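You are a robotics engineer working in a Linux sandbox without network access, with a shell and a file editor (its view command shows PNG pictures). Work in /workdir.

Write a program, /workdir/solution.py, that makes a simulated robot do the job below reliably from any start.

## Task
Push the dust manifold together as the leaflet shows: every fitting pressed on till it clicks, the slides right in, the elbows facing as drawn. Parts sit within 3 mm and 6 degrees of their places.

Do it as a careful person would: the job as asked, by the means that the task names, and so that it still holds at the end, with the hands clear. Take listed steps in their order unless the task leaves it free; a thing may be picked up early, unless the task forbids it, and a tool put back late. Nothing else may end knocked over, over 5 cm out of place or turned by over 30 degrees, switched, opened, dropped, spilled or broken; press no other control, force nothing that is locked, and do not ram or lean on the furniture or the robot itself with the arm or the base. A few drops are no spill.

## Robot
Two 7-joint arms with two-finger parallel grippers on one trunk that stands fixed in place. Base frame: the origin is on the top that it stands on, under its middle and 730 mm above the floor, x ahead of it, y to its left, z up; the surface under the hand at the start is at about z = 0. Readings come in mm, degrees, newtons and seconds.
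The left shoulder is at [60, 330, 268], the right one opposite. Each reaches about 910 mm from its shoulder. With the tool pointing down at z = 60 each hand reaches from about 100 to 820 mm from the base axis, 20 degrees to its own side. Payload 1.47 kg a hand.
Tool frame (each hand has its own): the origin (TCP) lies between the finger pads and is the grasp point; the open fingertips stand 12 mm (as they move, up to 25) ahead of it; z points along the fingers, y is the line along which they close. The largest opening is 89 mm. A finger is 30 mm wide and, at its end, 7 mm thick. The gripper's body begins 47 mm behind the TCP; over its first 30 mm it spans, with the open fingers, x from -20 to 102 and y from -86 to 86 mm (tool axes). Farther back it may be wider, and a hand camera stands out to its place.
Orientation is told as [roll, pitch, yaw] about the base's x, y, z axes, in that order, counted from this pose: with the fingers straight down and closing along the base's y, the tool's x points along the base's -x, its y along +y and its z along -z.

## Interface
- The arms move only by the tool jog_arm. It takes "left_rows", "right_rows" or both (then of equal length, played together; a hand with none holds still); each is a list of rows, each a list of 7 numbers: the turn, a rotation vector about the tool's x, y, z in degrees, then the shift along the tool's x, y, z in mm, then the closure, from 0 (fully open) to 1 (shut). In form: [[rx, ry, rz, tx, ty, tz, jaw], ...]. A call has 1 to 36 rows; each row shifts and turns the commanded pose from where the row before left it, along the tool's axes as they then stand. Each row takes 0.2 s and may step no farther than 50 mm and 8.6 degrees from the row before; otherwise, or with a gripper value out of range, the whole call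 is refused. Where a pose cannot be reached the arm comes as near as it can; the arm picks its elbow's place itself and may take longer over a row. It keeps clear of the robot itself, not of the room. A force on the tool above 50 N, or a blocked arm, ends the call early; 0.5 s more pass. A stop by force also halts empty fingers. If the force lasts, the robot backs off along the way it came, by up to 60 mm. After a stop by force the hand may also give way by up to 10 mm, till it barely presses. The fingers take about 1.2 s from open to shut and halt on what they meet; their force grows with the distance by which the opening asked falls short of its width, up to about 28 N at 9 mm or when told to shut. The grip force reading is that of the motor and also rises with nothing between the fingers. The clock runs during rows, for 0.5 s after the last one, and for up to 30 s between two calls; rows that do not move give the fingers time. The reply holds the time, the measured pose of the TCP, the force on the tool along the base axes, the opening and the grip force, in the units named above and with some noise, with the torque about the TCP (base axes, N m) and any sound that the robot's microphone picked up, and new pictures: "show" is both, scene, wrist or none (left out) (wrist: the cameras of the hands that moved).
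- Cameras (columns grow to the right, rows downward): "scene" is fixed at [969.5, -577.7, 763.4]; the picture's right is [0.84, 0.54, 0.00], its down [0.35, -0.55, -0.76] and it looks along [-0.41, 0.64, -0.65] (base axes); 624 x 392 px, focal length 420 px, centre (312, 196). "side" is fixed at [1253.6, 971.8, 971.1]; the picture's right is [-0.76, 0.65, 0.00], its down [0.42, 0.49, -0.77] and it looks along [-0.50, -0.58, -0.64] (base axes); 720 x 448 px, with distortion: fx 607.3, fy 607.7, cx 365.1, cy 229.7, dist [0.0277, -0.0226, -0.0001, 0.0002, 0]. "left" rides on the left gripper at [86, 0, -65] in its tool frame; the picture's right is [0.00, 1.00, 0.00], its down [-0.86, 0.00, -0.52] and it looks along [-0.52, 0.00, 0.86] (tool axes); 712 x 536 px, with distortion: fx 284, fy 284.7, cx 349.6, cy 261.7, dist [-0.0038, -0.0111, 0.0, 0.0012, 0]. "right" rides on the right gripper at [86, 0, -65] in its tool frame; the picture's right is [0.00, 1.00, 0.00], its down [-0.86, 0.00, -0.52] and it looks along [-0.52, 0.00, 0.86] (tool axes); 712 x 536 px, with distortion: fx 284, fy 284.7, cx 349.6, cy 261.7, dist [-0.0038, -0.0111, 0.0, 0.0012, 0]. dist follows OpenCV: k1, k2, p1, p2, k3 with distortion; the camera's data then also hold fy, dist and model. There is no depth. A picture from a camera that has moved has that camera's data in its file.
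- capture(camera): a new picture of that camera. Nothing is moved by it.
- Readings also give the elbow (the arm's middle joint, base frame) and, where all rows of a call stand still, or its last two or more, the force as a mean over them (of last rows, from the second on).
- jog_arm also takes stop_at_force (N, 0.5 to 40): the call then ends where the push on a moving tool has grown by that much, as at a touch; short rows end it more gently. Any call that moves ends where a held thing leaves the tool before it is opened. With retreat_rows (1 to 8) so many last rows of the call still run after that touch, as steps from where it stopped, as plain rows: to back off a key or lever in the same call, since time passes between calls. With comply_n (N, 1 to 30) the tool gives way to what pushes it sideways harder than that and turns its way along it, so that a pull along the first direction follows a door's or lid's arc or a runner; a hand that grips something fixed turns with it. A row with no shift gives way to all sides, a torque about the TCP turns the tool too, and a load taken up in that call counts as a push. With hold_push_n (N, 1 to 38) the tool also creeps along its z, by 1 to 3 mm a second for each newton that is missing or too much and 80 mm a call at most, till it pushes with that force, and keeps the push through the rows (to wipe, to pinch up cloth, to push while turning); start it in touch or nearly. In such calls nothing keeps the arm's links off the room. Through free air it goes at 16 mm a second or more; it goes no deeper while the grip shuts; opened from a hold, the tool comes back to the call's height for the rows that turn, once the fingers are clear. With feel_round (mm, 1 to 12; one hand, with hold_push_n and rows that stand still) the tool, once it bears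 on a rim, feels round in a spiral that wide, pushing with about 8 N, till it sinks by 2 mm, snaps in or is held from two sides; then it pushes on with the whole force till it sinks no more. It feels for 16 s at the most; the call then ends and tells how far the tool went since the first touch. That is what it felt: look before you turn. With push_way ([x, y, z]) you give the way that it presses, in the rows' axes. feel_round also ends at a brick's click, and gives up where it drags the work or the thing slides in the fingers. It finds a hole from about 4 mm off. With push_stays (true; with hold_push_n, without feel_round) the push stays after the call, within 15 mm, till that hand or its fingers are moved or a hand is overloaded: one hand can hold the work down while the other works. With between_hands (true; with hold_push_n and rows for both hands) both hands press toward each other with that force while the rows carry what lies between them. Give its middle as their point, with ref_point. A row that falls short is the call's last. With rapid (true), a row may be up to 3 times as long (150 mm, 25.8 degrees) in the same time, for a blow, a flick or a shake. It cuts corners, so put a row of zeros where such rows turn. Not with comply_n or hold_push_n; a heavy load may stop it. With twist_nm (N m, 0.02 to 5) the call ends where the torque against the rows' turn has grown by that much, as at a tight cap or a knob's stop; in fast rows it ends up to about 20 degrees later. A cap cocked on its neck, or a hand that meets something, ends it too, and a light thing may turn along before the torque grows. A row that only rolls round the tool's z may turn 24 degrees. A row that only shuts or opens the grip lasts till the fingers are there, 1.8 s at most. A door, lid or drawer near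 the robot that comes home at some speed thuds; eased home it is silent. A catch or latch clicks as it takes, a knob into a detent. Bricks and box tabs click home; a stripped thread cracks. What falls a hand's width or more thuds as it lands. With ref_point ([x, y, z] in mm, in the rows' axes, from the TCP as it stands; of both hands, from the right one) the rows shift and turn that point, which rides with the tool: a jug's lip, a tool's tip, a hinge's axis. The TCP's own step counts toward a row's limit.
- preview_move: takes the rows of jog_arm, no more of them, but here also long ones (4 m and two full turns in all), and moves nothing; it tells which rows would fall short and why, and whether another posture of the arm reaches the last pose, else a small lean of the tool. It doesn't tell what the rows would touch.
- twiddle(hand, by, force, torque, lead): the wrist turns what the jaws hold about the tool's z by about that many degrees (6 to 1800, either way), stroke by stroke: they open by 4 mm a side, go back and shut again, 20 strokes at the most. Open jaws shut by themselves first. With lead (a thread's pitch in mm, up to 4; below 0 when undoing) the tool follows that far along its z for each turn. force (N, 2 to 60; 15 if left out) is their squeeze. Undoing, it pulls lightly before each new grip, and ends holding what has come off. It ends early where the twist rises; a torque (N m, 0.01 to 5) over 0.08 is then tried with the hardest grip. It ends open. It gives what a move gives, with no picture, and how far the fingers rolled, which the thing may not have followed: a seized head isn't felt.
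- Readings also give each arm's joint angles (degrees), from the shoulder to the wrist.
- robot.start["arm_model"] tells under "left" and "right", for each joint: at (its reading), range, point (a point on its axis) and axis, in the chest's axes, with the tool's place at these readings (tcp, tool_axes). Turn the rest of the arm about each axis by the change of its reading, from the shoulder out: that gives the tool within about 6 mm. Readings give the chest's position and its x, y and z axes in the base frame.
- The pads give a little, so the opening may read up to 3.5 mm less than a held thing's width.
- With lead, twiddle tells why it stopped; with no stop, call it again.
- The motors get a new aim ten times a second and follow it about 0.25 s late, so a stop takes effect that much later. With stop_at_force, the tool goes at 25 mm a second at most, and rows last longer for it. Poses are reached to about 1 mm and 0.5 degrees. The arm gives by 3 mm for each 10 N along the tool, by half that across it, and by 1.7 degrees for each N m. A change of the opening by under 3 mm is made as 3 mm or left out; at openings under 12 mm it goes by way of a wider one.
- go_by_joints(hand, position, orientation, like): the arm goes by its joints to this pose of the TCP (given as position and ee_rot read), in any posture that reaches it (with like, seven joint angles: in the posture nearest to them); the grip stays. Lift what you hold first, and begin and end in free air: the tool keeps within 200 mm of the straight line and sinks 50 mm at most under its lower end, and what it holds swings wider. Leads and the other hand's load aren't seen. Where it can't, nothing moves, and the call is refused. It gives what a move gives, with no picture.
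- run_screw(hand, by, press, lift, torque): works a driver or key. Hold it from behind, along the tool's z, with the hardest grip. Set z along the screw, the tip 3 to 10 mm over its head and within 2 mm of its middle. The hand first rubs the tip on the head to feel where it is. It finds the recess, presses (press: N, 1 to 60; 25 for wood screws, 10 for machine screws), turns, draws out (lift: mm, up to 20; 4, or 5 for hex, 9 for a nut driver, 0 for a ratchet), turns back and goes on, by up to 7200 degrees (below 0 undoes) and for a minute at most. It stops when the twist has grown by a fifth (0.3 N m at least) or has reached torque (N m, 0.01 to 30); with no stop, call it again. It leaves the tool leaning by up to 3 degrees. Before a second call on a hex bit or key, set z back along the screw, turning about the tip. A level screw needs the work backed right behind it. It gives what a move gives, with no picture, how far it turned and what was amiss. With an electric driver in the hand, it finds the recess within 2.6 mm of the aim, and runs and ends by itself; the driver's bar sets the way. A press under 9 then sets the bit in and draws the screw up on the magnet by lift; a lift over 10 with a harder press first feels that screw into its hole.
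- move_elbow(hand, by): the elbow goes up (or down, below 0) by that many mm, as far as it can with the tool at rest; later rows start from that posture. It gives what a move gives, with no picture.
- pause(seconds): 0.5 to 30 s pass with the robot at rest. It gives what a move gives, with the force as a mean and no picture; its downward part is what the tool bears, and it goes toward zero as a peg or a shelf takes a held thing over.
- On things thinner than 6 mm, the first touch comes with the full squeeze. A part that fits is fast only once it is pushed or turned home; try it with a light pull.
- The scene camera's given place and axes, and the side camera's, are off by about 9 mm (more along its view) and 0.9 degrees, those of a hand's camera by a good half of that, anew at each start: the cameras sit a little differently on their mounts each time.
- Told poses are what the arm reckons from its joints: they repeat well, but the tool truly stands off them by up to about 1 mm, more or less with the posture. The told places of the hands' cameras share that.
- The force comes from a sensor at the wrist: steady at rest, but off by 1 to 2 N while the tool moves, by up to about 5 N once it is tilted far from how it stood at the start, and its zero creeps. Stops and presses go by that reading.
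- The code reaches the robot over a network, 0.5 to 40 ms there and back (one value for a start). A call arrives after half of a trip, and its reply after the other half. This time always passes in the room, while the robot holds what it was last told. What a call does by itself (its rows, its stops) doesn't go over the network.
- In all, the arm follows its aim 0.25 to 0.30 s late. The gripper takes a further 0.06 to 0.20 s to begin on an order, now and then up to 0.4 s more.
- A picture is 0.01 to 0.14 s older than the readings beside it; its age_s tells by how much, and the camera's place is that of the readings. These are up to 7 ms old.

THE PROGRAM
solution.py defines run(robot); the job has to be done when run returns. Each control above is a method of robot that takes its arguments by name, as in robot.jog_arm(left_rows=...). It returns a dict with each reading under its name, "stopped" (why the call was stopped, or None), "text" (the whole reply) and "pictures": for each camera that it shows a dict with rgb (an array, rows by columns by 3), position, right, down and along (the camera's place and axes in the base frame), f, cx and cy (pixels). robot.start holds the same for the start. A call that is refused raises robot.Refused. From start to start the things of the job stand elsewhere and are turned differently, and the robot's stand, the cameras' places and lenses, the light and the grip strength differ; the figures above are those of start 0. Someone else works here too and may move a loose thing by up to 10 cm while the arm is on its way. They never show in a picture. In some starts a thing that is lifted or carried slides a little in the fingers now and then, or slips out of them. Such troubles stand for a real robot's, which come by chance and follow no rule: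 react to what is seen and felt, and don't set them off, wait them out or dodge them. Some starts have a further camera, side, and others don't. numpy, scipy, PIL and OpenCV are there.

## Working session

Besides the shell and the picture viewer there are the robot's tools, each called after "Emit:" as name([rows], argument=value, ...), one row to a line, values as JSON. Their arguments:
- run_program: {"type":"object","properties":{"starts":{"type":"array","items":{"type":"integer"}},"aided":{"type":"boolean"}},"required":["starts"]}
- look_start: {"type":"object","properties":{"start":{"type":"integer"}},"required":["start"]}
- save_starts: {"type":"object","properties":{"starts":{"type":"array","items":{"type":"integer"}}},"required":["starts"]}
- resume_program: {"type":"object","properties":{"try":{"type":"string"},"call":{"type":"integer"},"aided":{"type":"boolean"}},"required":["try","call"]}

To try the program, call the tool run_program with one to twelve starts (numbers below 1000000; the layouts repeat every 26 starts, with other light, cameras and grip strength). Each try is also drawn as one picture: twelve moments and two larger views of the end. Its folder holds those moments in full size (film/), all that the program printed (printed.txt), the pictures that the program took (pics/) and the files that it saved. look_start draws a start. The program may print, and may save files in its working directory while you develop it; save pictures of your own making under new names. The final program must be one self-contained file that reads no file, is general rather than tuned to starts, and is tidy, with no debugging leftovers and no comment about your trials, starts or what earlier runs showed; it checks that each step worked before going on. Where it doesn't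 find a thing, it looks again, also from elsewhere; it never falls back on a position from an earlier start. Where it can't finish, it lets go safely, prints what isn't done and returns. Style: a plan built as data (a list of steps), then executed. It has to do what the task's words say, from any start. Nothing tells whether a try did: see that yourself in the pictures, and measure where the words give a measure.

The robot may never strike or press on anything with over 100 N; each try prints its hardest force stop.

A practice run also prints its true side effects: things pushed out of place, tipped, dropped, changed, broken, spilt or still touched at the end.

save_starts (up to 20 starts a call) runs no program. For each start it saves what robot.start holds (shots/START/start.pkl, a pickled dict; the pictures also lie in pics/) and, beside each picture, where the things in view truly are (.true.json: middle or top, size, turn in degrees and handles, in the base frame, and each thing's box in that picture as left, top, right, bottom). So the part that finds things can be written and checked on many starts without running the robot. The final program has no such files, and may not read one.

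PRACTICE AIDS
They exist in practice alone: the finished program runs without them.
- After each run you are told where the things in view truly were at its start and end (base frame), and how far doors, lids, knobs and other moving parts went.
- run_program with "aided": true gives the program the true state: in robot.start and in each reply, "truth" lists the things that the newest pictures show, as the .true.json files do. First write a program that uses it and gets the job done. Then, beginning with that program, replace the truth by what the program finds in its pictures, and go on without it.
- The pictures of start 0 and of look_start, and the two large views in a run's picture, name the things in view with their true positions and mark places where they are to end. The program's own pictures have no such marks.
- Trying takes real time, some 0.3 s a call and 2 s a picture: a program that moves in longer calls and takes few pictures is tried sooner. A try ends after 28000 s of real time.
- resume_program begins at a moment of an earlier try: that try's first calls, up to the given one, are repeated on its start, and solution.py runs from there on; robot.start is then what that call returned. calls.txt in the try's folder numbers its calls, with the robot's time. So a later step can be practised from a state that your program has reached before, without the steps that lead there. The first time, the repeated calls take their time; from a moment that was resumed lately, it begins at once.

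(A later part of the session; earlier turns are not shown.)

```bash
cd /workdir && cat src/i_plan.py
```

```text
# ---------------------------------------------------------------- choosing grips

PLAY, STAND_OFF, LIFT = 11.0, 65.0, 70.0


def hand_gaps(obstacles, tools, openings):
    """The gap between the gripper and the obstacles, for each pose of the tool and opening."""
    gaps = np.zeros(len(tools))
    for opening in np.unique(openings):
        which = openings == opening
        gaps[which] = obstacles.gap(carry_balls(tools[which], gripper_balls(opening)), enough=7)
    return gaps


def backed(tools, by):
    return tools @ pose(-by * Z)


class Grips:
    """The ways to hold a part: poses of the tool in the part's frame, with their widths and costs."""
    OFFSETS = [(13, 0, 0), (8, 0, .1), (3, 0, .9), (9, 6, .4), (9, -6, .4), (4, 7, 1.1), (4, -7, 1.1), (9, 11, 1), (9, -11, 1)]

    def __init__(self, part):
        tools, widths, costs = [], [], []
        for handle in part.handles:
            for across in np.array(handle.directions):
                first = unit(np.cross(across, np.cross(across, Z + 1e-3 * X)))
                ways = turn(np.arange(0, 360, 15)[:, None] * across) @ first
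                ways = ways[ways[:, 0] > -.01] if part.is_round else ways
                for sign, (depth, aside, cost) in product((1, -1), self.OFFSETS):
                    rotations = np.stack([np.cross(sign * across, ways), np.tile(sign * across, (len(ways), 1)), ways], -1)
                    tools.append(pose(handle.centre, rotations) @ pose((aside, 0, depth - fingertip(handle.width))))
                    widths += [handle.width] * len(ways)
                    costs += [handle.cost + cost] * len(ways)
        self.tools, self.widths, self.costs = np.vstack(tools), np.array(widths), np.array(costs)
        self.body, self.checked = Obstacles([replace(part, pose=np.eye(4))], floor=-1e3), np.zeros(len(costs), bool)
        self.regular = range(len(costs))

    def add(self, tool, width):
        """Takes in a further pose of the tool, which is used only where it is asked for by the index given back."""
        self.tools, self.widths = np.vstack([self.tools, tool[None]]), np.append(self.widths, width)
        self.costs, self.checked = np.append(self.costs, 0), np.append(self.checked, True)
        return len(self.costs) - 1

    def sound(self, which):
        """Which of these grips leave the fingers clear of the rest of the part, shut and on their way."""
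        new = np.unique(which[~self.checked[which]])
        self.checked[new] = True
        for back, wider, least in ((0, 2.6, 0), (0, PLAY, 1), (22, PLAY, 1), (44, PLAY, 1)):
            clear = hand_gaps(self.body, backed(self.tools[new], back), self.widths[new] + wider) > least
            self.costs[new[~clear]], new = np.inf, new[clear]
        return self.costs[which] < np.inf


@dataclass
class Hold:
    """One arm holding a part at one pose. The empty hand comes or goes backed off, the full one along the route."""
    arm: Arm
    grip: int
    at: np.ndarray
    tool: np.ndarray
    route: np.ndarray
    posture: np.ndarray
    empty_posture: np.ndarray
    full_posture: np.ndarray
    cost: float

    def make_way(self):
        self.arm.other.park(self.posture, self.empty_posture, self.full_posture)


@dataclass
class Move:
    """The holds through which a part goes: picked up, perhaps given and taken, and then seated or stood on the bench."""
    holds: list
    extra: float = 0.0
    seats: bool = True

    @property
    def cost(self):
        return self.extra + sum(hold.cost for hold in self.holds)


def cheapest(moves):
    return sorted(moves, key=lambda move: move.cost)[:1]


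class Planner:
    """Works out how a part gets from where it lies to its seat."""

    def __init__(self, bench, part):
        self.bench, self.part, self.grips = bench, part, Grips(part)

    def spins(self, frame):
        """The poses that count as the same; for a round part, one of them has its y level."""
        if not self.part.is_round:
            return frame[None]
        up = frame[2, :3] + 1e-6 * X
        return frame @ pose(rotation=turn((azimuth_of(up) + np.arange(0, 360, 15))[:, None] * Z))

    def misgivings(self, arm, tools):
        """A cost for poses of the tool where this arm has failed with the part, higher if it was turned alike."""
        return sum((np.linalg.norm(tools[:, :3, 3] - hold.tool[:3, 3], axis=1) < 80)
                   * (1 + 3 * (np.einsum("nij,ij->n", tools[:, :3, :3], hold.tool[:3, :3]) > 2.6))
                   for hold in self.part.failures if hold.arm is arm)

    def reachable(self, tools, route, tries):
        """For each arm, the postures at the grip, for the empty and for the full hand; their cost is infinite if out of reach."""
        for arm in self.bench.rig.arms:
            wrists = np.linalg.norm(tools[:, :3, 3] - 247 * tools[:, :3, 2] - arm.linkage.shoulder, axis=1)
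            which, costs = np.flatnonzero(wrists < 740), np.full(len(tools), np.inf)
            postures, hand = np.zeros((3, len(tools), 7)), rough_gripper_balls(45)
            if len(which):
                postures[0, which], costs[which] = arm.postures_for(tools[which], hand, least=6, tries=tries, touching=True)
            for i, ends in enumerate((tools, backed(tools, STAND_OFF), shifted(tools, route[-1]))):
                if len(which := np.flatnonzero(costs < np.inf)):
                    postures[i, which], reached = arm.linkage.solve(ends[which], postures[0, which], 8 if i else 1)
                    gaps = np.minimum(arm.clearance(postures[i, which], hand, touching=True), arm.leeway(postures[i, which]))
                    reached &= (abs(postures[i, which] - postures[0, which]).max(1) < 40) & (gaps > 6)
                    costs[which] += np.where(reached, arm.linkage.strain(postures[i, which]) / 3 + np.maximum(1 - gaps / 22, 0), np.inf)
            yield arm, postures, costs

    def holds(self, poses, route, lean, grips=None, tries=4):
        """The best hold for each arm and grip, over some poses of the part, with the tool at most so far from upright."""
        grips = np.array(sorted(set(self.grips.regular if grips is None else grips)), int)
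        at, grip = (index.ravel() for index in np.meshgrid(np.arange(len(poses)), grips))
        tools = poses[at] @ self.grips.tools[grip]
        leans = angle_between(tools[:, :3, 2], -Z)
        costs = np.where(leans < lean, self.grips.costs[grip] / 2 + 2.5 * (leans / lean) ** 2, np.inf)
        order = np.argsort(costs + np.random.default_rng(0).uniform(0, 1.5, len(costs)))[:np.isfinite(costs).sum()]
        obstacles, best, kept = self.bench.rig.obstacles, {}, 0
        for start in range(0, len(order), 600):
            batch = order[start:start + 600]
            batch = batch[self.grips.sound(grip[batch])]
            gaps = np.full(len(batch), np.inf)
            stations = [(0, 0 * Z, PLAY), (0, 0 * Z, 2), (30, 0 * Z, PLAY), (STAND_OFF, 0 * Z, PLAY)]
            for back, shift, wider in stations + [(0, shift, 2) for shift in route]:
                placed = shifted(backed(tools[batch], back), shift)
                gaps = np.minimum(gaps, hand_gaps(obstacles, placed, self.grips.widths[grip[batch]] + wider))
                batch, gaps = batch[gaps > .7], gaps[gaps > .7]
            for arm, postures, strains in self.reachable(tools[batch], route, tries):
                totals = costs[batch] + strains / 2 + 3 * (1 - gaps / 7) ** 2 + self.misgivings(arm, tools[batch])
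                for i, total, *three in zip(batch, totals, *postures):
                    if total < getattr(best.get((arm, grip[i])), "cost", np.inf):
                        best[arm, grip[i]] = Hold(arm, grip[i], poses[at[i]], tools[i], route, *three, total)
            kept += len(batch)
            if kept > 1200 and best:
                break
        return sorted(best.values(), key=lambda hold: hold.cost)

    def on_bench(self, poses, grips=None, tries=4):
        return self.holds(poses, np.array([.5, 1])[:, None] * LIFT * Z, 65, grips, tries)

    def on_seat(self, grips=None):
        seat = self.bench.seat_of(self.part)
        route = np.array([.3, .6, 1])[:, None] * LIFT * Z
        if self.part.kind == "slide":
            out = -(2 * self.part.radius + 20) * seat[:3, 1]
            route = np.array([out / 2, out, out + 45 * Z])
        return self.holds(self.spins(seat), route, 100, grips)

    def carries(self, picks, ends):
        """The cheapest move in which one hand takes the part all the way, as a list of none or one."""
        ends = {(hold.arm, hold.grip): hold for hold in ends}
        moves = [Move([hold, ends[hold.arm, hold.grip]]) for hold in picks if (hold.arm, hold.grip) in ends]
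        return cheapest(moves)

    def varied(self, holds, count):
        """The best holds, with no more than two of any one orientation of the grip."""
        kept, seen = [], Counter()
        for hold in holds:
            key = hold.arm, self.grips.widths[hold.grip], tuple(np.round(self.grips.tools[hold.grip, :3, 1:3].ravel() * 2.5))
            seen[key] += 1
            if seen[key] <= 2:
                kept.append(hold)
        return kept[:count]

    def gaps_between_hands(self, given, taken, spin):
        """For one grip and each of several others, how near the two grippers come as the part changes hands."""
        tools, widths = inverse(self.grips.tools[given]) @ spin @ self.grips.tools[taken], self.grips.widths[taken]
        gaps, width = np.full(len(taken), np.inf), self.grips.widths[given]
        stations = [(0, 2, 0, 2), (0, 2, 0, PLAY), (0, PLAY, 0, 2)]
        stations += [station for back in (20, 45) for station in ((0, 2, back, PLAY), (back, PLAY, 0, 2))]
        for giver_back, giver_wider, taker_back, taker_wider in stations:
            giver = gripper_balls(width + giver_wider) - [0, 0, giver_back, 0]
            for i in np.flatnonzero(gaps > 2):
                taker = carry_balls(backed(tools[i], taker_back), gripper_balls(widths[i] + taker_wider))
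                gaps[i] = min(gaps[i], gap_between(taker, giver))
        return gaps

    def meeting(self, pick, end, spin):
        """The giver's and the taker's hold where they can meet, low over the bench; None if there is no such place."""
        grips = self.grips.tools[pick.grip], spin @ self.grips.tools[end.grip]
        things = [thing.middle for thing in (self.bench.chamber, *self.bench.boards)]
        spots = np.array([(a + b) / 2 * (X + Y) + height * Z for a, b in combinations_with_replacement(things, 2)
                          for height in (130, 200, 280)])
        chance = np.random.default_rng(0)
        poses = pose(chance.choice(spots, 12000), Rotation.random(12000, chance).as_matrix()) @ pose(-self.part.shape.middle)
        costs = poses[:, 2, 3] / 150
        for hold, grip in zip((pick, end), grips):
            tools = poses @ grip
            wrists = tools[:, :3, 3] - 247 * tools[:, :3, 2] - hold.arm.linkage.shoulder
            costs += (angle_between(tools[:, :3, 2], -Z) / 75) ** 4 + np.maximum(abs(np.linalg.norm(wrists, axis=1) - 480) - 120, 0) / 60
            costs += angle_between(tools[:, :3, 2] - Z / 2, wrists * (X + Y) - 400 * Z) / 70
        order = np.argsort(costs)[:120]
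        poses, costs, holds = poses[order], costs[order] / 2, []
        for hold, grip in zip((pick, end), grips):
            tools, hand = poses @ grip, rough_gripper_balls(self.grips.widths[hold.grip] + PLAY)
            there, strains = hold.arm.postures_for(tools, hand, least=15, tries=4)
            away, reached = hold.arm.linkage.solve(backed(tools, STAND_OFF), there, 8)
            costs += np.where(reached & (hold.arm.clearance(away, hand) > 15), strains / 2, np.inf) + self.misgivings(hold.arm, tools)
            holds.append([Hold(hold.arm, hold.grip, tool @ inverse(self.grips.tools[hold.grip]), tool, None, *postures, 0)
                          for tool, *postures in zip(tools, there, away, there)])
        for i in np.argsort(costs)[:np.isfinite(costs).sum()]:
            giver, taker = holds[0][i], holds[1][i]
            gaps = [gap_between(a.arm.linkage.balls(posture)[1], b.arm.balls(b.full_posture))
                    for a, b in ((giver, taker), (taker, giver)) for posture in (a.full_posture, a.empty_posture)]
            if min(gaps) > 20:
                return replace(giver, cost=costs[i] / 2), taker
        return None

    def handovers(self, picks, ends):
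        """The cheapest move in which the part changes hands in the air, as a list of none or one."""
        pairs = []
        spins = pose(rotation=turn(np.arange(0, 360 if self.part.is_round else 1, 90)[:, None] * Z))
        for arm in self.bench.rig.arms:
            takers = self.varied([hold for hold in ends if hold.arm is not arm], 60 // len(spins))
            for pick, spin in product(self.varied([hold for hold in picks if hold.arm is arm], 70 // len(spins)), spins):
                gaps = self.gaps_between_hands(pick.grip, [hold.grip for hold in takers], spin)
                pairs += [(pick.cost + end.cost + max(7 - gap, 0) / 2, pick, end, spin) for end, gap in zip(takers, gaps) if gap > 2]
        moves, tried = [], Counter()
        for cost, pick, end, spin in sorted(pairs, key=lambda pair: pair[0]):
            tried.update([id(pick), id(end)])
            if max(tried[id(pick)], tried[id(end)]) <= 2 and len(moves) < 3 and tried["meetings"] < 14:
                tried["meetings"] += 1
                if met := self.meeting(pick, end, spin):
                    moves.append(Move([pick, *met, end], cost - pick.cost - end.cost + 1))
        return cheapest(moves)

    def stands(self, near, *lays):
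        """For a few free spots near the given points, the poses in which the part stands there upright, then as in some poses."""
        for rotation in (frame[:3, :3] for frame in (np.eye(4), *lays)):
            spots, room = self.bench.free_spots(self.part, rotation)
            costs = np.maximum(cdist(spots, near), 420).max(1) / 70 - np.minimum(room, 75) / 25
            for _ in range(min(5, len(spots))):
                spot = spots[costs.argmin()]
                costs += np.maximum(90 - np.linalg.norm(spots - spot, axis=1), 0)
                yield resting(self.part.shape, yawed([rotation], 30), spot[None])

    def relays(self, picks, seats, way):
        """The cheapest move that stands the part where one hand can take it on to its seat, as a list of none or one."""
        takers = [seats[0].arm] + ([picks[0].arm] if way == self.carries else self.bench.rig.arms)
        for poses in self.stands([arm.linkage.shoulder for arm in takers]):
            stood = self.on_bench(poses, [hold.grip for hold in picks] if way == self.carries else None)
            for move in way(picks, stood):
                onward = self.carries(self.on_bench(self.spins(move.holds[-1].at), [hold.grip for hold in seats]), seats)
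                if onward:
                    return [replace(move, extra=move.extra + onward[0].cost + 1, seats=False)]
        return []

    def presses(self):
        """The holds in which the fingertips bear on the seated part from above, flat or with their corners."""
        crown, seats = self.part.crown, self.spins(self.bench.seat_of(self.part))
        rotations = [np.transpose([np.cross(across, -Z), across, -Z]) for way in np.array(crown.directions) for across in (way, -way)]
        tips = [pose(rotation=turn(lean * Y)) @ pose((14 * np.sign(lean), 0, -fingertip(crown.width))) for lean in (0, 17, -17, 34, -34)]
        grips = [self.grips.add(pose(crown.centre, rotation) @ tip, crown.width) for rotation, tip in product(rotations, tips)]
        return self.holds(seats, [STAND_OFF * Z], 36, grips) or self.holds(seats, [STAND_OFF * Z], 36, grips, tries=50)

    def picks(self, without=None):
        """The holds that take the part from where it is; the postures are searched harder if none is found at once."""
        self.bench.rig.obstacles = Obstacles([thing for thing in self.bench.solids(but=self.part) if thing is not without])
        poses = self.spins(self.part.pose)
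        return self.on_bench(poses) or self.on_bench(poses, tries=50)

    def in_the_way(self):
        """The loose parts close by, first those without which the part is easiest to pick up."""
        cloud = cKDTree(carry(self.part.pose, self.part.shape.cloud))
        gaps = {other: cloud.query(carry(other.pose, other.shape.hull))[0].min() for other in self.bench.loose}
        near = [other for other, gap in gaps.items() if other is not self.part and gap < 45]
        return sorted(near, key=lambda other: min([hold.cost for hold in self.picks(other)], default=20 + gaps[other]))

    def aside(self):
        """The cheapest move of the part to a free spot, or None."""
        picks = self.picks()
        for poses in self.stands([picks[0].arm.linkage.shoulder], picks[0].at) if picks else ():
            for move in self.carries(picks, self.on_bench(poses, [hold.grip for hold in picks])):
                return replace(move, seats=False)
        return None

    def next_move(self):
        """The best move of the part toward its seat, or None."""
        picks = self.picks()
        if not picks:
            return None
        moves = self.carries(picks, self.on_seat([hold.grip for hold in picks]))
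        seats = [] if moves and moves[0].cost < 6 else self.on_seat()
        for search, worth in ((lambda: self.relays(picks, seats, self.carries), 6), (lambda: self.handovers(picks, seats), 7),
                              (lambda: self.relays(picks, seats, self.handovers), 13)):
            if seats and not (moves and moves[0].cost < worth):
                moves = cheapest(moves + search())
        return moves[0] if moves else None
```

```bash
cd /workdir && cat src/c_things.py && cat mock.py | head -150
```

```text
# ---------------------------------------------------------------- the things on the bench

# How strongly a fit resists each shift and turn away from the pose that it starts from, and each single step.
FREE, LEVEL = (0, 0, 0, 0, 0, 0), (0, 0, 1e12, 1e12, 1e12, 0)
KNOWN, NEAR, STEADY = (10, 10, 10, 6, 6, 6), (1, 1, 1, 10, 10, 10), (3, 3, 3, 80, 80, 30)
PINCHED = .7, 6, .7, 2, .2, 2
DAMPING = .02, .02, .02, .01, .01, .01

# The chamber's ports as x, y and pipe radius, and the heights at which things sit on them.
PORTS = {"red": (-100, -42, 20), "yellow": (5, -42, 16), "blue": (105, -42, 12.5),
         "cap": (-50, 52, 18), "adaptor": (60, 52, 22.5)}
DECK, FLANGE, STUB, SOCKET, PLATE_TOP, SLOT = 55, 63, 14, 15, 29, (19.6, 24.1)
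RISER_LENGTHS = {"red": 84, "yellow": 69, "blue": 54}
ELBOW_FACINGS = {"red": 180, "yellow": -90, "blue": 0}
SIZES = {"red": "large", "yellow": "medium", "blue": "small"}


@dataclass(eq=False)
class Thing:
    name: str
    shape: Shape
    pose: np.ndarray = None
    stiffness: tuple = LEVEL
    in_shadow: bool = False
    axes: np.ndarray = field(default_factory=lambda: np.eye(3))
    damping = DAMPING

    @property
    def middle(self):
        return carry(self.pose, self.shape.middle)

    def nudge(self, change):
        self.pose = twist(self.middle, (change.reshape(2, 3) @ self.axes.T).ravel()) @ self.pose


@dataclass(eq=False)
class Part(Thing):
    """A loose part. Its seat is its pose on its mate, or else on the chamber; sits is its pose on the chamber once it is on.

    Sides tells how many turns about z look alike, 0 for all. Its crown is where the fingertips can bear on it
    from above, its leads are other poses that it may have, and its failures are holds that came to nothing.
    """
    stiffness: tuple = FREE
    kind: str = ""
    colour: str = ""
    radius: float = 0.0
    sides: int = 1
    mate: str = ""
    seat: np.ndarray = None
    handles: tuple = ()
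    crown: "Handle" = None
    leads: list = field(default_factory=list)
    failures: list = field(default_factory=list)
    sits: np.ndarray = None
    held_fast: bool = False

    @property
    def fitted(self):
        return self.sits is not None

    @property
    def is_round(self):
        return self.sides == 0


@dataclass
class Handle:
    """A place where a part can be pinched, along any of some directions."""
    centre: tuple
    width: float
    directions: np.ndarray
    cost: float = 0.0


def outline(half_x, half_y, z):
    return [(-half_x, -half_y, z), (half_x, -half_y, z), (half_x, half_y, z), (-half_x, half_y, z), (-half_x, -half_y, z)]


def socket(radius, paint):
    """The inside and the outside of a socket, from its floor round its lip."""
    return [(radius + 1, STUB, paint), (radius + 1.3, 0, paint), (radius + 3.35, 0, paint)]


def chamber_shape():
    box = Block((-150, -90, 0), (150, 90, DECK), ("any", "any", "wood"), lines=[outline(149.6, 89.6, DECK)])
    flange, top = FLANGE - .6, FLANGE + STUB - .2
    return Shape(box, *(Tube([(0, DECK, None), (r + 5.8, DECK, "dark"), (r + 5.8, flange, "dark"), (r - .25, flange, "white"),
                              (r - .25, top, "white"), (r - 3, top, "any"), (r - 3, flange, None), (0, flange, None)], (x, y, 0))
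                        for x, y, r in PORTS.values()))


def leaflet_shape():
    lines = [[(-210, 0, 0), (210, 0, 0), (210, 0, 305), (-210, 0, 305), (-210, 0, 0)]]
    lines += [[(-201, 0, z), (201, 0, z)] for z in (145, 279)] + [[(x, 0, 9), (x, 0, 279)] for x in (-100, 0, 100)]
    return Shape(Block((-210, 0, 0), (210, 3, 305), "paper", lines=lines, frame=pose(rotation=turn(-30 * X)), spacing=6),
                 Block((-210, 0, 0), (210, 193, 2), "paper", spacing=6,
                       lines=[[(-210, 0, 2), (-210, 193, 2), (210, 193, 2), (210, 0, 2)]]))


def board_shape():
    return Shape(Block((-125, -155, 0), (125, 155, 9), ("any", "any", "grey"), lines=[outline(125, 155, 9)]))


def pegs_shape():
    return Shape(*(Tube([(0, 9, None), (r, 9, "any"), (r, 22, "peg"), (0, 22, None)], (x, y, 0))
                   for x, y, r in ((60, 0, 14.5), (-60, -40, 10.5), (60, -100, 7))))


def cap_shape():
    return Shape(Tube([(0, STUB, "green"), *socket(17.5, "green"), (20.85, 20, "green"), (0, 20, None)]))


def adaptor_shape():
    return Shape(Tube([*socket(22, "dark"), (25.35, SOCKET, "dark"), (22, 18.6, "dark"), (17.3, 43.3, "dark"),
                       (16.4, 66, "dark"), (14.6, 66, "dark"), (14.6, 43.3, None), (19.5, STUB, None)]))


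def gate_shape(r, paint):
    stub, bore, top = r - .25, r - 3.4, PLATE_TOP + STUB
    return Shape(Tube([*socket(r, paint), (r + 3.35, 14.4, None), (stub, 14.4, None), (stub, 28.8, paint), (stub, top, paint),
                       (bore, top, paint), (bore, 28.8, None), (bore, STUB, None)]),
                 Block((-r - 8, -r - 8.1, 14.4), (r + 8, r + 8.1, 28.8), paint, bore=bore))


def slide_shape(r, paint):
    def face(x, y, z, tip):
        return [[(-x, -y, z), (x, -y, z), (x, y - 4, z), (x - 2, y, tip), (2 - x, y, tip), (-x, y - 4, z), (-x, -y, z)],
                [(-x, y - 4, z), (x, y - 4, z)]]

    side, end = r + 2.25, r + 17.2
    return Shape(Block((-side, -end, 0), (side, end, 4.2), "any", lines=face(side, end, 4.2, 2.6) + face(side - .45, end - .45, 0, 1.6)),
                 Block((-6.6, 1.2 - end, 4.2), (6.6, 16.3 - end, 21.5), paint))


def riser_shape(r, length, paint):
    return Shape(Tube([*socket(r, "white"), (r + 3.45, 15.4, "white"), (r + .1, 19.2, "white"), (r + .1, 22.6, paint),
                       (r + .1, 31.8, "white"), (r + .1, length + .1, "white"), (r - 2.7, length + .1, "any"),
                       (r - 2.7, 32, None), (r - 2.7, STUB, None)]))


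def elbow_shape(r):
    ring = 19.1 + (r + 3) * np.pi / 2
    return Shape(Tube([*socket(r, "grey"), (r + 3.35, 15.2, "grey"), (r, 19.1, "grey"), (r, ring - .1, "dark"),
                       (r + 1.6, ring - .1, "dark"), (r + 1.6, ring + 11.9, "dark"), (r - 3, ring + 11.9, "dark"),
                       (r - 3, ring, None), (r - 3, STUB, None)], bend=(19.1, r + 3)))


def all_parts():
    """The loose parts by name."""
    def port(name):
        return pose((*PORTS[name][:2], FLANGE))

    round_z = level(np.arange(0, 180, 15))
    parts = [Part("cap", cap_shape(), kind="cap", colour="green", sides=0, seat=port("cap"),
                  handles=[Handle(12 * Z, 42.5, [Y])], crown=Handle(20 * Z, 14, [Y])),
             Part("adaptor", adaptor_shape(), kind="adaptor", colour="dark", sides=0, seat=port("adaptor"),
                  handles=[Handle(55 * Z, 35.5, [Y]), Handle(8 * Z, 52, [Y], 1), Handle(33 * Z, 66, [Z], 6)],
                  crown=Handle(66 * Z, 22, [Y]))]
    for colour, size in SIZES.items():
        r, length = PORTS[colour][2], RISER_LENGTHS[colour]
        gate, riser = f"{colour} gate", f"{size} riser"
        knob, mouth, bend_top = (0, -r - 8.5, 14), (r + 9, 0, r + 22), (-3, 0, 19 + np.sqrt((r + 4) * (3 * r + 2)))
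        parts += [
            Part(gate, gate_shape(r, colour), kind="gate", colour=colour, radius=r, sides=4, seat=port(colour),
                 handles=[Handle(22 * Z, 2 * r + 16, [X, Y]), Handle(36 * Z, 2 * r, round_z[::2], .5)],
                 crown=Handle((PLATE_TOP + STUB) * Z, 2 * r - 11, round_z)),
            Part(f"{colour} slide", slide_shape(r, colour), kind="slide", colour=colour, radius=r,
                 mate=gate, seat=pose((0, -13, 19.7)),
                 handles=[Handle(knob, 14, [X]), Handle(knob, 15.5, [Y], .3), Handle((0, -r - 9, 2), 2 * r + 4, [X], 3),
                          *(Handle((side * (r - 3), r + 4, 2.1), 4.2, [Z], 5) for side in (-1, 1))],
                 crown=Handle((0, 2, 1), 2 * r + 48, [Y])),
            Part(riser, riser_shape(r, length, colour), kind="riser", colour=colour, radius=r, sides=0,
                 mate=gate, seat=pose(PLATE_TOP * Z),
                 handles=[Handle((length - 15) * Z, 2 * r, [Y]), Handle((length / 2 + 6) * Z, 2 * r, [Y]),
                          Handle(8 * Z, 2 * r + 7, [Y], 1.5), Handle(length / 2 * Z, length, [Z], 6)],
                 crown=Handle(length * Z, 2 * r - 11, [Y])),
            Part(f"{size} elbow", elbow_shape(r), kind="elbow", colour="dark", radius=r,
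                 mate=riser, seat=pose((length - STUB) * Z, turn(ELBOW_FACINGS[colour] * Z)),
                 handles=[Handle(8 * Z, 2 * r + 7, round_z), Handle((5.75, 0, 19), 2 * r + 18.5, [X], .5),
                          Handle(mouth, 2 * r + 3, round_z @ turn(90 * Y), 1.6)],
                 crown=Handle(bend_top, 0, [X]))]
    return {part.name: part for part in parts}
# the whole plan on an ideal robot, from the state after a run's survey: mock.py [-v] run...
from dev import *
import sys,traceback
V='-v' in sys.argv
class Refused(Exception): pass
class Fake:
    Refused=Refused
    def __init__(s,reading,model):
        s.r=dict(reading,arm_model=model,text='',stopped=None,heard=None); s.start=s.r; s.K=links_of(s.r); s.calls=0; s.width={'left':0,'right':0}
        for h in s.K: s.put(h,np.array(s.r[h+'_joint angles']))
    def put(s,h,q):
        T=s.K[h].forward(q)[0]; s.r=dict(s.r); s.r[h+'_joint angles']=q; s.r[h+'_position']=T[:3,3]; s.r[h+'_ee_rot']=Rotation.from_matrix(T[:3,:3]@TOOL_DOWN).as_euler('xyz',True); s.r[h+'_wrist_force']=np.zeros(3)
    def go_by_joints(s,hand,position,orientation,like):
        s.calls+=1; T=pose(position,Rotation.from_euler('xyz',orientation,True).as_matrix()@TOOL_DOWN); s.put(hand,s.K[hand].solve(T[None],np.array([like]))[0][0]); return s.r
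    def jog_arm(s,left_rows=None,right_rows=None,**k):
        s.calls+=1; h='left' if left_rows else 'right'; q=np.array(s.r[h+'_joint angles']); T=s.K[h].forward(q)[0]
        for row in left_rows or right_rows: T=T@pose(row[3:6],turn(row[:3]))
        s.put(h,s.K[h].solve(T[None],q[None],30)[0][0]); s.r[h+'_opening']=(1-row[6])*89 if row[6]<1 else s.width[h]; return s.r
Rig.look=lambda s,c: 1
Bench.balanced=lambda s,v:[x for x in v if x]
def confirm(s,part):
    ahead = azimuth_of(part.middle - s.nearest_arms(part.middle)[0].linkage.shoulder); v=s.look_closely(part.middle,[ahead-55,ahead+55])
    if len(v)<2: say('views',len(v))
    return v
Bench.confirm=confirm; Bench.find_slot=lambda s,g,v:True
Bench.find_parts=lambda *a,**k:[]
Fitter.sighting=lambda s,a,e:e
_take=Fitter.take
def take(s,hold): s.rig.robot.width[hold.arm.side]=s.grips.widths[hold.grip]; return _take(s,hold)
Fitter.take=take
def check(s,*h):
    if h and not h[0]: say('NOHELPER')
    s.holder.load=balls_at(14*np.unique(np.round(carry(s.grasp,s.part.shape.cloud)/14),axis=0),11); return spun_like(s.held,s.bench.seat_of(s.part))
Fitter.check_grasp=check
def put(s,helper): s.holder.move(s.check_grasp(helper)@inverse(s.grasp)); s.rig.clicks=1; return s.holder.aim
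Fitter.press_on=Fitter.slide_in=put
def finish(s,v):
    s.rig.obstacles=s.bench.obstacles(but=s.part)
    if not s.planner.presses(): say('NOPRESS')
    return s.is_started()
Fitter.finish=finish
def fa(s,shift,force,step=0): s.move(shifted(s.aim,shift*8/26)); return True
Arm.feel_along=fa
_nm=Planner.next_move
def nm(s):
    t=time.time(); m=_nm(s); say((('%.1f '%m.cost+('' if m.seats else 'REST ')+' '.join('%s%.0f/%.0f'%(h.arm.side[0],s.grips.widths[h.grip],angle_between(h.tool[:3,2],-Z)) for h in m.holds)) if m else 'NONE'),quiet=bool(m and m.seats and len(m.holds)==2 and m.cost<7)); return m
Planner.next_move=nm
_mr=Fitter.make_room
def mr(s): r=_mr(s); say('room',r); return r
Fitter.make_room=mr
_lg=Fitter.let_go
def lg(s): say('HALT',s.trouble,[f.name for f in traceback.extract_tb(sys.exc_info()[2])][1:3]); return _lg(s)
Fitter.let_go=lg
OUT=[]
def parts_of(a,q,others):
    tools,links=a.linkage.balls(q[None]); hand=carry_balls(tools,a.hand_balls()); mv=np.concatenate([links,hand],1)
    ap=np.linalg.norm(hand[:,:,None,:3]-links[:,None,11:19,:3],axis=-1)
    return dict(sh=a.rig.obstacles.gap(links[:,:5]),lk=a.rig.obstacles.gap(links[:,5:]),hd=a.rig.obstacles.gap(hand),room=a.rig.room.gap(mv[:,5:]),mast=gap_between(mv,mast_balls()),oth=gap_between(mv,others),col=gap_between(np.concatenate([links[:,-5:],hand],1),a.linkage.column),slf=(ap-hand[:,:,None,3]-links[:,None,11:19,3]).min((1,2)))
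_find=Way.find; 
def _way(s,goal): return _find(Way(s,goal))
def way(w):
    s,goal=w.arm,w.ends[1]
    try: return _find(w)
    except Halt:
        if '-w' in sys.argv:
            print('NOWAY',s.side,s.posture.round(),goal.round(),s.linkage.forward(goal)[0][:3,3].round(),'other',s.other.posture.round())
            print('   ',*[' '.join('%s%.0f'%(n,x[0]) for n,x in parts_of(s,s.posture+(goal-s.posture)*k,s.other.balls()).items() if x[0]<22)+' |' for k in np.linspace(0,1,9)])
        raise
Way.find=way
def say(*a,quiet=False):
    if V or not quiet: OUT.append(' '.join(map(str,a)))
def job_of(d):
    if d.startswith('w'): P,B,S=pickle.load(open(f'world/{d[1:]}.pkl','rb')); e,model=dict(poses=P,boards=B,reading=S),S['arm_model']
    else: R=Run(d); e=list(R.steps.values())[0]; model=R.start['arm_model']
    j=Job(Fake(e['reading'],model)); b=j.bench; P=e['poses']
    b.chamber.pose=P['chamber']; b.leaflet.pose=P['leaflet']; b.pegs=[Thing('pegs',pegs_shape(),P['pegs'])]; b.boards=[Thing('board',board_shape(),x) for x in e['boards']]
    for p in b.parts.values(): p.pose=P[p.name]
    b.mark_limits(); b.rig.obstacles=b.obstacles(); j.surveyed=True; return j
if __name__=='__main__':
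  for d in [a for a in sys.argv[1:] if a[0]!='-']:
    d,*only=d.split(':'); j=job_of(d); t=time.time(); print('==',d,*[a.linkage.bounds[:,0].round() for a in j.rig.arms],flush=True)
    for step in make_plan()[1:]:
        p=j.bench.parts.get(step.part); OUT.clear()
        if p and p.pose is None: tr='missing'
        elif p and only and step.part.replace(' ','_') not in only: p.pose=j.bench.seat_of(p); j.bench.fix(p); continue
        else: tr=j.trouble_with(step)
        if tr and p: p.pose=j.bench.seat_of(p); j.bench.fix(p); j.bench.last_seen=[]
        if OUT or tr: print(' ',step.part,'|',' ; '.join(OUT)[:400],('FAILED '+tr) if tr else '',flush=True)
    print('  calls',j.rig.robot.calls,'cpu %.0f'%(time.time()-t),flush=True)
```

```bash
cd /workdir && export OMP_NUM_THREADS=1 OPENBLAS_NUM_THREADS=1 && ls runs/036_start170 && sed -n '1140,1165p;1305,1325p' runs/036_start170/log.txt | cut -c1-200; cat src/h_bench.py
```

```text
calls.txt
film
film.png
log.txt
pics
printed.txt
solution.py
states.pkl
   . #809 1185s go_ l [438.2, 99.4, 286.5] F [0.3, -0.2, -0.2] w 42.9  dq 4 
   . #810 PIC 141 left
   . #811 1190s go_ l [447.5, 78.2, 286.8] F [0.1, 0.2, -0.4] w 42.9  dq 5 
   . #812 PIC 142 left
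   > inspect 
     > manifold_in 
       < manifold_in 0.35 0.35 0.50 seat [0.  0.1 0.7] tilt 0.1 
     < inspect 0.35 0.35 0.50 0.63 0.63 0.4 mm 0.3 deg [-0.2 -0.3  0.2] err [ 0.5 -0.3 -0.3] tilt 0.2/0 yaw 89.5/90.0 
   < fit   cpu 16
 > fit medium elbow
   > confirm medium elbow
     . #813 1197s go_ l [504.2, 190.9, 215.7] F [0.1, -0.4, -0.6] w 42.9  dq 3 
     . #814 1198s go_ l [507.2, 189.8, 131.4] F [0.0, 0.0, -0.5] w 42.9  dq 2 
     . #815 PIC 143 left
     . #816 1199s go_ l [507.4, 189.6, 171.7] F [0.3, -0.5, -0.3] w 42.9  dq 0 
     . #817 1206s go_ l [490.7, 179.6, 139.6] F [0.1, -0.4, 0.0] w 42.9  dq 4 
     . #818 PIC 144 left
     < confirm 0.63 True err [ 0.2 -0.5  0. ] tilt 134.5/135 yaw 1.1/-94.0 
   > next_move
     < next_move  NONE 
   > make_room
   !! HALT fit the hands find no way to take the medium elbow to its seat 0.63
 > fit large elbow
   > confirm large elbow
     . #819 1214s go_ l [462.0, 341.6, 168.1] F [0.3, -0.1, -0.4] w 42.9  dq 5 
     . #820 1215s go_ l [461.8, 341.4, 127.5] F [0.1, -0.2, -0.3] w 42.9  dq 1 
       < manifold_in 0.29 0.32 0.43 seat [-0.3  0.6  0.6] tilt 0.1 
     < inspect 0.29 0.32 0.43 0.66 0.67 0.3 mm 0.3 deg [-0.1  0.3 -0. ] err [ 0.8  1.2 -0.7] tilt 0.3/0 yaw -90.1/90.0 
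   < fit   cpu 20
 > fit medium elbow
   > confirm medium elbow
     . #923 1375s go_ r [401.5, -252.6, 788.3] F [-0.2, -0.2, -1.0] w 58.3  dq 5 
     . #924 1377s go_ l [544.7, 43.4, 420.5] F [0.2, -0.1, -0.7] w 0.0  dq 1 
     . #925 1379s go_ l [507.6, 190.3, 131.3] F [0.2, -0.3, -0.1] w 0.0  dq 1 
     . #926 PIC 161 left
     . #927 1381s go_ l [632.5, 143.3, 242.0] F [0.3, -0.3, -0.3] w 0.0  dq 1 
     . #928 1383s go_ l [426.8, 173.0, 262.7] F [0.0, -0.3, -0.2] w 0.0  dq 2 
     . #929 1384s go_ l [423.7, 174.0, 139.6] F [0.4, -0.5, -0.2] w 0.0  dq 4 
     . #930 PIC 162 left
     < confirm 0.60 True err [ 0.6 -0.5  0. ] tilt 134.6/135 yaw 1.3/-94.0 
   > next_move
     < next_move  NONE 
   > make_room
   !! HALT fit the hands find no way to take the medium elbow to its seat 0.60
 > stand_clear 
   . #931 1387s go_ l [415.7, 174.9, 149.2] F [0.6, -0.1, -0.4] w 0.0  dq 0 
   . #932 1389s go_ l [656.3, 81.7, 379.8] F [0.3, -0.3, 0.0] w 0.0  dq 1 


def slanted(azimuth, *choices):
    """Directions of view that lean from straight down by so many degrees, toward an azimuth changed by so many."""
    return [level(azimuth + change) * np.tan(np.radians(lean)) - Z for lean, change in choices]


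PLAIN, SHADED = .07, .12


class Bench:
    """What stands where, as far as the cameras have shown it."""

    def __init__(self, rig):
        self.rig = rig
        self.chamber, self.leaflet = Thing("chamber", chamber_shape()), Thing("leaflet", leaflet_shape())
        self.boards, self.pegs, self.last_seen = [], [], []
        self.parts = all_parts()

    @property
    def loose(self):
        return [part for part in self.parts.values() if part.pose is not None and not part.fitted]

    def things(self, but=None):
        return [thing for thing in [self.chamber, self.leaflet, *self.pegs, *self.loose] if thing is not but]

    def solids(self, but=None):
        return self.things(but) + self.boards + self.last_seen

    def obstacles(self, but=None):
        return Obstacles(self.solids(but))

    def seat_of(self, part, chamber=None):
        """Where a part is to go. A slide follows its gate; the others stand upright, however their mates lean."""
        mate, seat = self.parts.get(part.mate), part.seat
        if mate:
            seat = (mate.sits if mate.fitted else inverse(self.chamber.pose) @ self.seat_of(mate)) @ seat
        return (chamber or self.chamber).pose @ (seat if part.kind == "slide" else pose(seat[:3, 3], part.seat[:3, :3]))

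    def fix(self, part):
        """Makes a part a piece of the manifold."""
        part.sits = inverse(self.chamber.pose) @ part.pose
        if part.is_round:
            part.sits[:3, :3] = swing(Z, part.sits[:3, 2])
        self.chamber.shape = self.chamber.shape.joined(part.shape, part.sits)

    def balanced(self, views):
        views = [view for view in views if view]
        for view in views:
            view.balance([self.chamber, *self.boards])
        return views

    def nearest_arms(self, point):
        return sorted(self.rig.arms, key=lambda arm: np.linalg.norm(arm.linkage.shoulder - point))

    def calibrate(self, camera, views, offsets):
        """Finds the chamber anew in one camera's views and by it how that camera sits; tells how sure that is."""
        views, trials = [view for view in views if view.camera is camera], [(.36, np.eye(4), self.chamber.pose)]
        for offset in offsets:
            camera.mount = pose(offset)
            fit = fits_of_large(self.chamber, yawed([np.eye(3)], 6), self.chamber.middle, 100, views, [])[0][1]
            refine([fit], views, (8, 6, 5, 4, 3, 3, 2, 2, 1.2, .8), also=[camera])
            trials.append((support(fit, views, slack=1), camera.mount, fit.pose))
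            if trials[-1][0] > .5:
                break
        sureness, camera.mount, self.chamber.pose = max(trials, key=lambda trial: trial[0])
        return sureness

    def find_leaflet_and_boards(self, views):
        near, known = self.chamber.middle, [] if self.leaflet.pose is None else [self.leaflet.pose]
        upright_or_fallen = yawed([np.eye(3), turn(-110.5 * X)], 5)
        self.leaflet.pose = fits_of_large(self.leaflet, upright_or_fallen, near, 420, views, [self.chamber], known)[0][1].pose
        known, self.boards = [board.pose for board in self.boards], []
        for sureness, fit in fits_of_large(Thing("board", board_shape()), yawed([np.eye(3)], 6, 180), near, 560, views,
                                           [self.chamber, self.leaflet], known):
            if sureness > .25 and all(np.linalg.norm(fit.middle - board.middle) > 240 for board in self.boards):
                self.boards = (self.boards + [fit])[:2]

    def find_large_things(self, views, scene):
        self.chamber.pose = from_scene = fits_of_large(self.chamber, yawed([np.eye(3)], 6), 450 * X, 560, [scene], [])[0][1].pose
        for camera in dict.fromkeys(view.camera for view in views):
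            self.calibrate(camera, views, [np.zeros(3)])
        scene.camera.mount = inverse(scene.told) @ self.chamber.pose @ inverse(from_scene) @ scene.told
        self.find_leaflet_and_boards(self.balanced(views + [scene]))

    def room(self):
        """The boards lie along the bench, the leaflet stands toward the wall, and the robot stands clear of that wall."""
        ends = np.array([thing.middle * (X + Y) for thing in (*self.boards, self.chamber, self.leaflet)][:2])
        back = unit(np.cross(Z, ends[1] - ends[0]))
        back *= np.sign(back @ (self.leaflet.middle - ends[0]))
        frame = pose(ends.mean(0), np.transpose([np.cross(back, Z), back, Z]))
        columns = carry(inverse(frame), [arm.linkage.shoulder for arm in self.rig.arms])
        along = [*columns[:, 0], *(carry(inverse(frame), ends)[:, :1] + [-125, 125]).ravel()]
        taken = carry_balls(inverse(frame), np.vstack([arm.linkage.balls(arm.linkage.rest)[1] for arm in self.rig.arms]))
        wall = max(columns[:, 1].max() + 140, np.max(taken[:, 1] + taken[:, 3]))
        return Room(frame, wall, (min(along) - 100, max(along) + 100))

    def mark_limits(self):
        self.rig.obstacles, self.rig.room = Obstacles([self.leaflet], floor=95), self.room()
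        for arm in self.rig.arms:
            arm.confine()

    def first_look(self):
        """Finds the large things while the arms stay where they are, since nothing is known yet of what is near them."""
        for arm in self.rig.arms:
            if arm.tool[2, 3] < 345:
                arm.move(shifted(arm.aim, (350 - arm.tool[2, 3]) * Z), step=30)
        views = [view for arm in self.rig.arms for view in arm.look_round()]
        self.find_large_things(views, self.rig.look(Camera("scene")))
        self.mark_limits()
        return views

    def tour(self, turned=0):
        """Pictures of the chamber from both hands, and of each board and what lies round it from four sides."""
        views = []
        for arm in self.rig.arms:
            arm.other.park()
            for board in self.boards:
                if self.nearest_arms(board.middle)[0] is arm:
                    leans = (28, 0), (28, 25), (28, -25), (15, 0), (3, 0), (40, 180)
                    views += [arm.look_at(board.middle, slanted(azimuth_of(board.pose[:3, 0]) + turned + side, *leans), 330)
                              for side in (0, 90, 180, 270)]
            ahead = azimuth_of(self.chamber.middle - arm.linkage.shoulder) + turned / 2
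            for side in (-110, 0, 110):
                leans = (25, 0), (25, 40), (25, -40), (45, 0), (50, -side / 2), (55, -side)
                views.append(arm.look_at(self.chamber.middle, slanted(ahead + side, *leans), 210))
        return self.balanced(views)

    def take_stock(self, views):
        """Works out from the views how the hands' cameras sit and where everything is."""
        cameras = list(dict.fromkeys(view.camera for view in views))
        for camera in cameras:
            if self.calibrate(camera, views, np.vstack([np.zeros(3), 11 * spread(10)])) < .4:
                raise Halt(f"the {camera.name} camera cannot make out the chamber")
        refine([self.chamber], views, (2, 1.2, .8), also=cameras)
        self.find_leaflet_and_boards(self.balanced(views))
        self.mark_limits()
        self.find_parts(self.parts.values(), self.balanced(views), self.chamber.middle, 800)
        refine([self.chamber, *self.boards, *self.loose], views, (1, .7, .6), self.things(), also=cameras)
        pegs = [board.pose @ pose(rotation=turn(yaw * Z)) for board in self.boards for yaw in (0, 180)]
        self.pegs = [fit for _, fit in best_fits(Thing("pegs", pegs_shape()), pegs, views, self.things(), (1.5, 1))[:1]]

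    def floor_at(self, points):
        """The height of the surface under points, leaving out the boards."""
        return DECK * np.all(abs(carry(inverse(self.chamber.pose), points)[..., :2]) < (150, 90), axis=-1)

    def free_spots(self, part, rotation):
        """Level places on the bench or a board where a part, so turned, can be put, and how much room there is round each."""
        feet = np.vstack([np.zeros(3)] + [arm.linkage.shoulder * (X + Y) for arm in self.rig.arms])
        standing = np.vstack([feet] + [carry(thing.pose, thing.shape.hull) for thing in (self.chamber, *self.boards)])
        borders = ConvexHull(standing[:, :2]).equations
        spots = grid(np.arange(0, 900, 15), np.arange(-800, 800, 15))
        spots = spots[(spots[:, :2] @ borders[:, :2].T + borders[:, 2]).max(1) < -65]
        taken = np.vstack([carry(thing.pose, thing.shape.cloud[::5]) for thing in self.things(but=part)])
        room = np.minimum(cKDTree(taken[:, :2]).query(spots[:, :2])[0], cdist(spots, feet).min(1) - 110)
        reach = np.linalg.norm((part.shape.hull - part.shape.middle) @ rotation[:2].T, axis=1).max()
        for board in self.boards:
            beyond = (abs(carry(inverse(board.pose), spots)[:, :2]) - board.shape.high[:2]).max(1)
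            spots[beyond < 0, 2], room[abs(beyond) < reach + 4] = board.shape.high[2], 0
        return spots[room > reach + 18], room[room > reach + 18] - reach

    def best_fit(self, part, poses, views, others):
        """The best supported fit of a part, from these poses, that doesn't reach into what it lies on."""
        fits = [(sureness, fit) for sureness, fit in best_fits(part, poses, views, others, CLOSING_IN)
                if carry(fit.pose, part.shape.hull)[:, 2].min() > self.floor_at(fit.middle) - 4]
        return fits[0] if fits else (0.0, replace(part, pose=poses[0]))

    def fit_at(self, part, seed, views, others):
        """The best fit of a part whose own colour shows at the seed."""
        poses = resting(part.shape, stances(part), (seed * (X + Y) + self.floor_at(seed) * Z)[None])
        poses = shifted(poses, (seed - carry(poses, part.shape.painted(part.colour).mean(0))) * (X + Y))
        steps = np.arange(-20, 21, 5)
        poses, scores = scan(part.shape, poses, grid(steps, steps, (0, 9)), views[:4], 3.5)
        poses = poses[distinct(part.shape, poses, scores, 40, 4)]
        poses, scores = scan(part.shape, poses, grid(*[(-3, -1.5, 0, 1.5, 3)] * 3), views, 2.5)
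        sureness, fit = self.best_fit(part, poses[distinct(part.shape, poses, scores, 6, 6)], views, others)
        return self.best_fit(part, look_alikes(fit), views, others) if sureness > .2 else (sureness, fit)

    def find_parts(self, parts, views, centre, reach, others=None):
        """Looks for parts in the views, within reach of a point. Each gets its leads, and the best of them as its pose."""
        missing, steps = list(parts), np.arange(-reach, reach + 1, 5)
        others = others or [thing for thing in self.things() if thing not in missing]
        points = grid(steps, steps, (10, 18, 26, 34, 44, 56)) + centre * (X + Y)
        points[:, 2] += self.floor_at(points)
        points = points[votes(points, views)[[list(PAINTS).index(part.colour) for part in missing]].max(0) > .1]
        points = points[Obstacles(others).tree.query(points, distance_upper_bound=9)[0] > 9]
        evidence, fits = dict(zip(PAINTS, votes(points, views, [self.chamber, self.leaflet]))), []

        def accept(least):
            for sureness, fit, part in sorted(fits, key=lambda entry: -entry[0]):
                if sureness > least and part in missing and not any(overlaps(fit, other) for other in others):
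                    part.pose = fit.pose
                    missing.remove(part), others.append(part)
                    apart = part.shape.tree.query(carry(inverse(part.pose), points), distance_upper_bound=12)[0]
                    evidence[part.colour][apart < 12] = 0

        for colour in dict.fromkeys(part.colour for part in parts):
            for _ in range(30):
                rivals = [part for part in missing if part.colour == colour]
                if not rivals or evidence[colour].max(initial=0) < .25:
                    break
                seed = points[evidence[colour].argmax()]
                evidence[colour][np.linalg.norm((points - seed)[:, :2], axis=1) < 24] = 0
                best_views = views_of(seed, views, [self.chamber, self.leaflet], 6)
                fits += [(*self.fit_at(part, seed, best_views, others), part) for part in rivals if best_views]
                accept(.42)
        accept(.27)
        for sureness, fit, part in sorted(fits, key=lambda entry: -entry[0]):
            known = [lead.middle for lead in part.leads] + ([] if part in missing else [part.middle])
            if sureness > .2 and all(np.linalg.norm(fit.middle - place) > 60 for place in known):
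                part.leads.append(fit)
        return [part for part in parts if part not in missing]

    def manifold_in(self, views, part):
        """The manifold as the first view has it; the other views are shifted to agree, so that the arms' errors cancel out."""
        others = [self.leaflet, part]

        def fits_from(start):
            return [fit_in(view, replace(self.chamber, pose=start), others) for view in views]

        def best(fits):
            return max(fits, key=lambda pair: pair[0])

        fits = fits_from(self.chamber.pose)
        if best(fits)[0] < FAIRLY_SURE:
            far = fits_from(fits_of_large(self.chamber, yawed([np.eye(3)], 6), self.chamber.middle, 160, views, others)[0][1].pose)
            fits = far if best(far)[0] > max(best(fits)[0] + .08, FAIRLY_SURE) else fits
        sureness, clearest = best(fits)
        if sureness < LOST:
            raise Halt("the chamber cannot be made out")
        if sureness > FAIRLY_SURE:
            self.chamber.pose = pose(clearest.pose[:3, 3] * (X + Y), turn(azimuth_of(clearest.pose[:3, 0]) * Z))
        for view, (_, fit) in zip(views, fits):
            view.told = fits[0][1].pose @ inverse(fit.pose) @ view.told
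        return fits[0][1]

    def look_closely(self, point, azimuths, lean=35):
        """Pictures of a point from near by, toward each azimuth, by whichever arm gets there."""
        leans = [(lean, 0), (lean, 25), (lean, -25), (lean - 12, 0), (lean, 55), (lean, -55), (12, 0)]
        self.rig.obstacles, views = self.obstacles(), []
        for arm in self.nearest_arms(point):
            arm.other.park()
            for azimuth in azimuths[len(views):]:
                views += self.balanced([arm.look_at(point, slanted(azimuth, *leans), 195)
                                        or arm.look_at(point, slanted(azimuth, *leans, (50, 110), (50, -110)), 300)])
            if views:
                break
        return views

    def confirm(self, part):
        """Takes a close look where a part is thought to be; if it is there, corrects its pose and gives the pictures."""
        ahead = azimuth_of(part.middle - self.nearest_arms(part.middle)[0].linkage.shoulder)
        views = self.look_closely(part.middle, [ahead - 55, ahead + 55])
        sureness, fit = self.best_fit(part, look_alikes(part), views, self.things(part)) if views else (0.0, part)
        if sureness < SURE and views:
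            views += self.look_closely(part.middle, [ahead + 180])
            guesses, found = [fit.pose, fit_near(part, views, self.things(part))[1].pose], replace(part, leads=[])
            if self.find_parts([found], views, part.middle, 150, self.things(part)):
                guesses += look_alikes(found)
            sureness, fit = self.best_fit(part, guesses, views, self.things(part))
        rivals = [other for other in self.loose if other is not part and overlaps(fit, other)]
        if sureness < FAIRLY_SURE or any(support(rival, views, self.things(part), .7) > sureness for rival in rivals):
            return None
        if overlaps(fit, self.leaflet) or overlaps(fit, self.chamber) and np.linalg.norm((self.seat_of(part) - fit.pose)[:3, 3]) > 20:
            return None
        part.pose = fit.pose
        self.follow_neighbours(part, views)
        return views

    def follow_neighbours(self, part, views):
        """Corrects the poses of the loose parts round one, which may have been nudged or moved."""
        astray = []
        for other in self.loose:
            if other is not part and np.linalg.norm(other.middle - part.middle) < 140:
                seen = views_of(other.middle, views, [self.chamber, self.leaflet], 3)
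                if len(seen) > 1:
                    sureness, fit = self.best_fit(other, [other.pose], seen, self.things(other))
                    if sureness > FAIRLY_SURE:
                        other.pose = fit.pose
                    else:
                        astray.append(other)
        if astray:
            self.find_parts(astray, views, part.middle, 220)

    def find_slot(self, gate, views):
        """Turns a gate's pose so that its slot is on the right side; tells whether the slot could be made out."""
        quarters, others = pose(rotation=turn(np.arange(0, 360, 90)[:, None] * Z)), self.things(gate)
        sides, best = gate.pose @ quarters, [(0.0, 0.0)] * 4
        unvisited = abs(sides[:, 2, 1]) < .7
        while True:
            for view in views:
                sureness, fit = best_fits(replace(gate, stiffness=NEAR), [gate.pose], [view], others, CLOSING_IN, 700)[0]
                if sureness > FAIRLY_SURE:
                    best = list(map(max, best, [slot_shade(replace(gate, pose=side), view, others) for side in fit.pose @ quarters]))
            heights, shades = np.transpose(best)
            slotted, plain = (heights > 5) & (shades > SHADED), (heights > 8.5) & (shades < PLAIN)
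            unvisited &= ~plain
            if not unvisited.any() and not slotted.any():
                slotted = ~plain
            if slotted.sum() == 1:
                gate.pose = sides[slotted.argmax()]
                return True
            if not unvisited.any():
                return False
            side = np.argmax(unvisited * (1 + shades))
            views, unvisited[side] = self.look_closely(gate.middle, [azimuth_of(sides[side, :3, 1])], 52), False

    def locate(self, part):
        """Gives close pictures of a part; where it isn't as thought, follows other leads and then searches the bench anew."""
        if part.pose is not None:
            self.last_seen.append(replace(part))
        for search in range(3):
            if search:
                self.rig.obstacles, part.leads = Obstacles(self.things() + self.last_seen, floor=60), []
                self.find_parts([part], self.tour(turned=45 * search), self.chamber.middle, 800)
            for _ in range(4):
                if part.pose is not None and (views := self.confirm(part)):
                    self.last_seen = [ghost for ghost in self.last_seen if ghost.name != part.name]
                    return views
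                part.pose = part.leads.pop(0).pose if part.leads else None
        raise Halt(f"the {part.name} is nowhere to be seen")
```

```bash
cd /workdir && export OMP_NUM_THREADS=1 OPENBLAS_NUM_THREADS=1 && cat show.py | head -40; python show.py 036_start170 0 143 144 161 162 2>&1 | tail -3
```

```text
from dev import *
import sys
# show.py run half pic[:x] ...   overlay of the current part (x: none)
R=Run(sys.argv[1]); half=float(sys.argv[2]); ims=[]
for a in sys.argv[3:]:
    n=int(a.split(':')[0]); m=a.split(':')[1] if ':' in a else ''
    v=R.view(n); b=R.bench(n); p=b.part
    if len(a.split(':'))>2: p=b.parts[a.split(':')[2].replace('_',' ')]
    if 'n' in m:
        e=R.pics[n+1]
        if b.held: p.pose=[a for a in b.rig.arms if a.side==R.pics[n]['holder']][0].tool@e['grasp']
        else: p.pose=e['poses'][p.name]
        b.chamber.pose=e['poses']['chamber']
    th=[] if 'x' in m else [p]+([b.chamber] if 'c' in m else [])
    im=overlay(th,v,p.middle if half else None,half,size=400 if half else 712,gamma=.7,others=[b.chamber,p],r=0 if not half else 1)
    cv2.putText(im,str(n),(5,20),0,.6,(255,0,0),2); ims.append(im)
k=3 if half else 2
while len(ims)%k and len(ims)>k: ims.append(0*ims[0])
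cv2.imwrite('/workdir/v/show.png',np.vstack([np.hstack(ims[i:i+k]) for i in range(0,len(ims),k)])[...,::-1])
```

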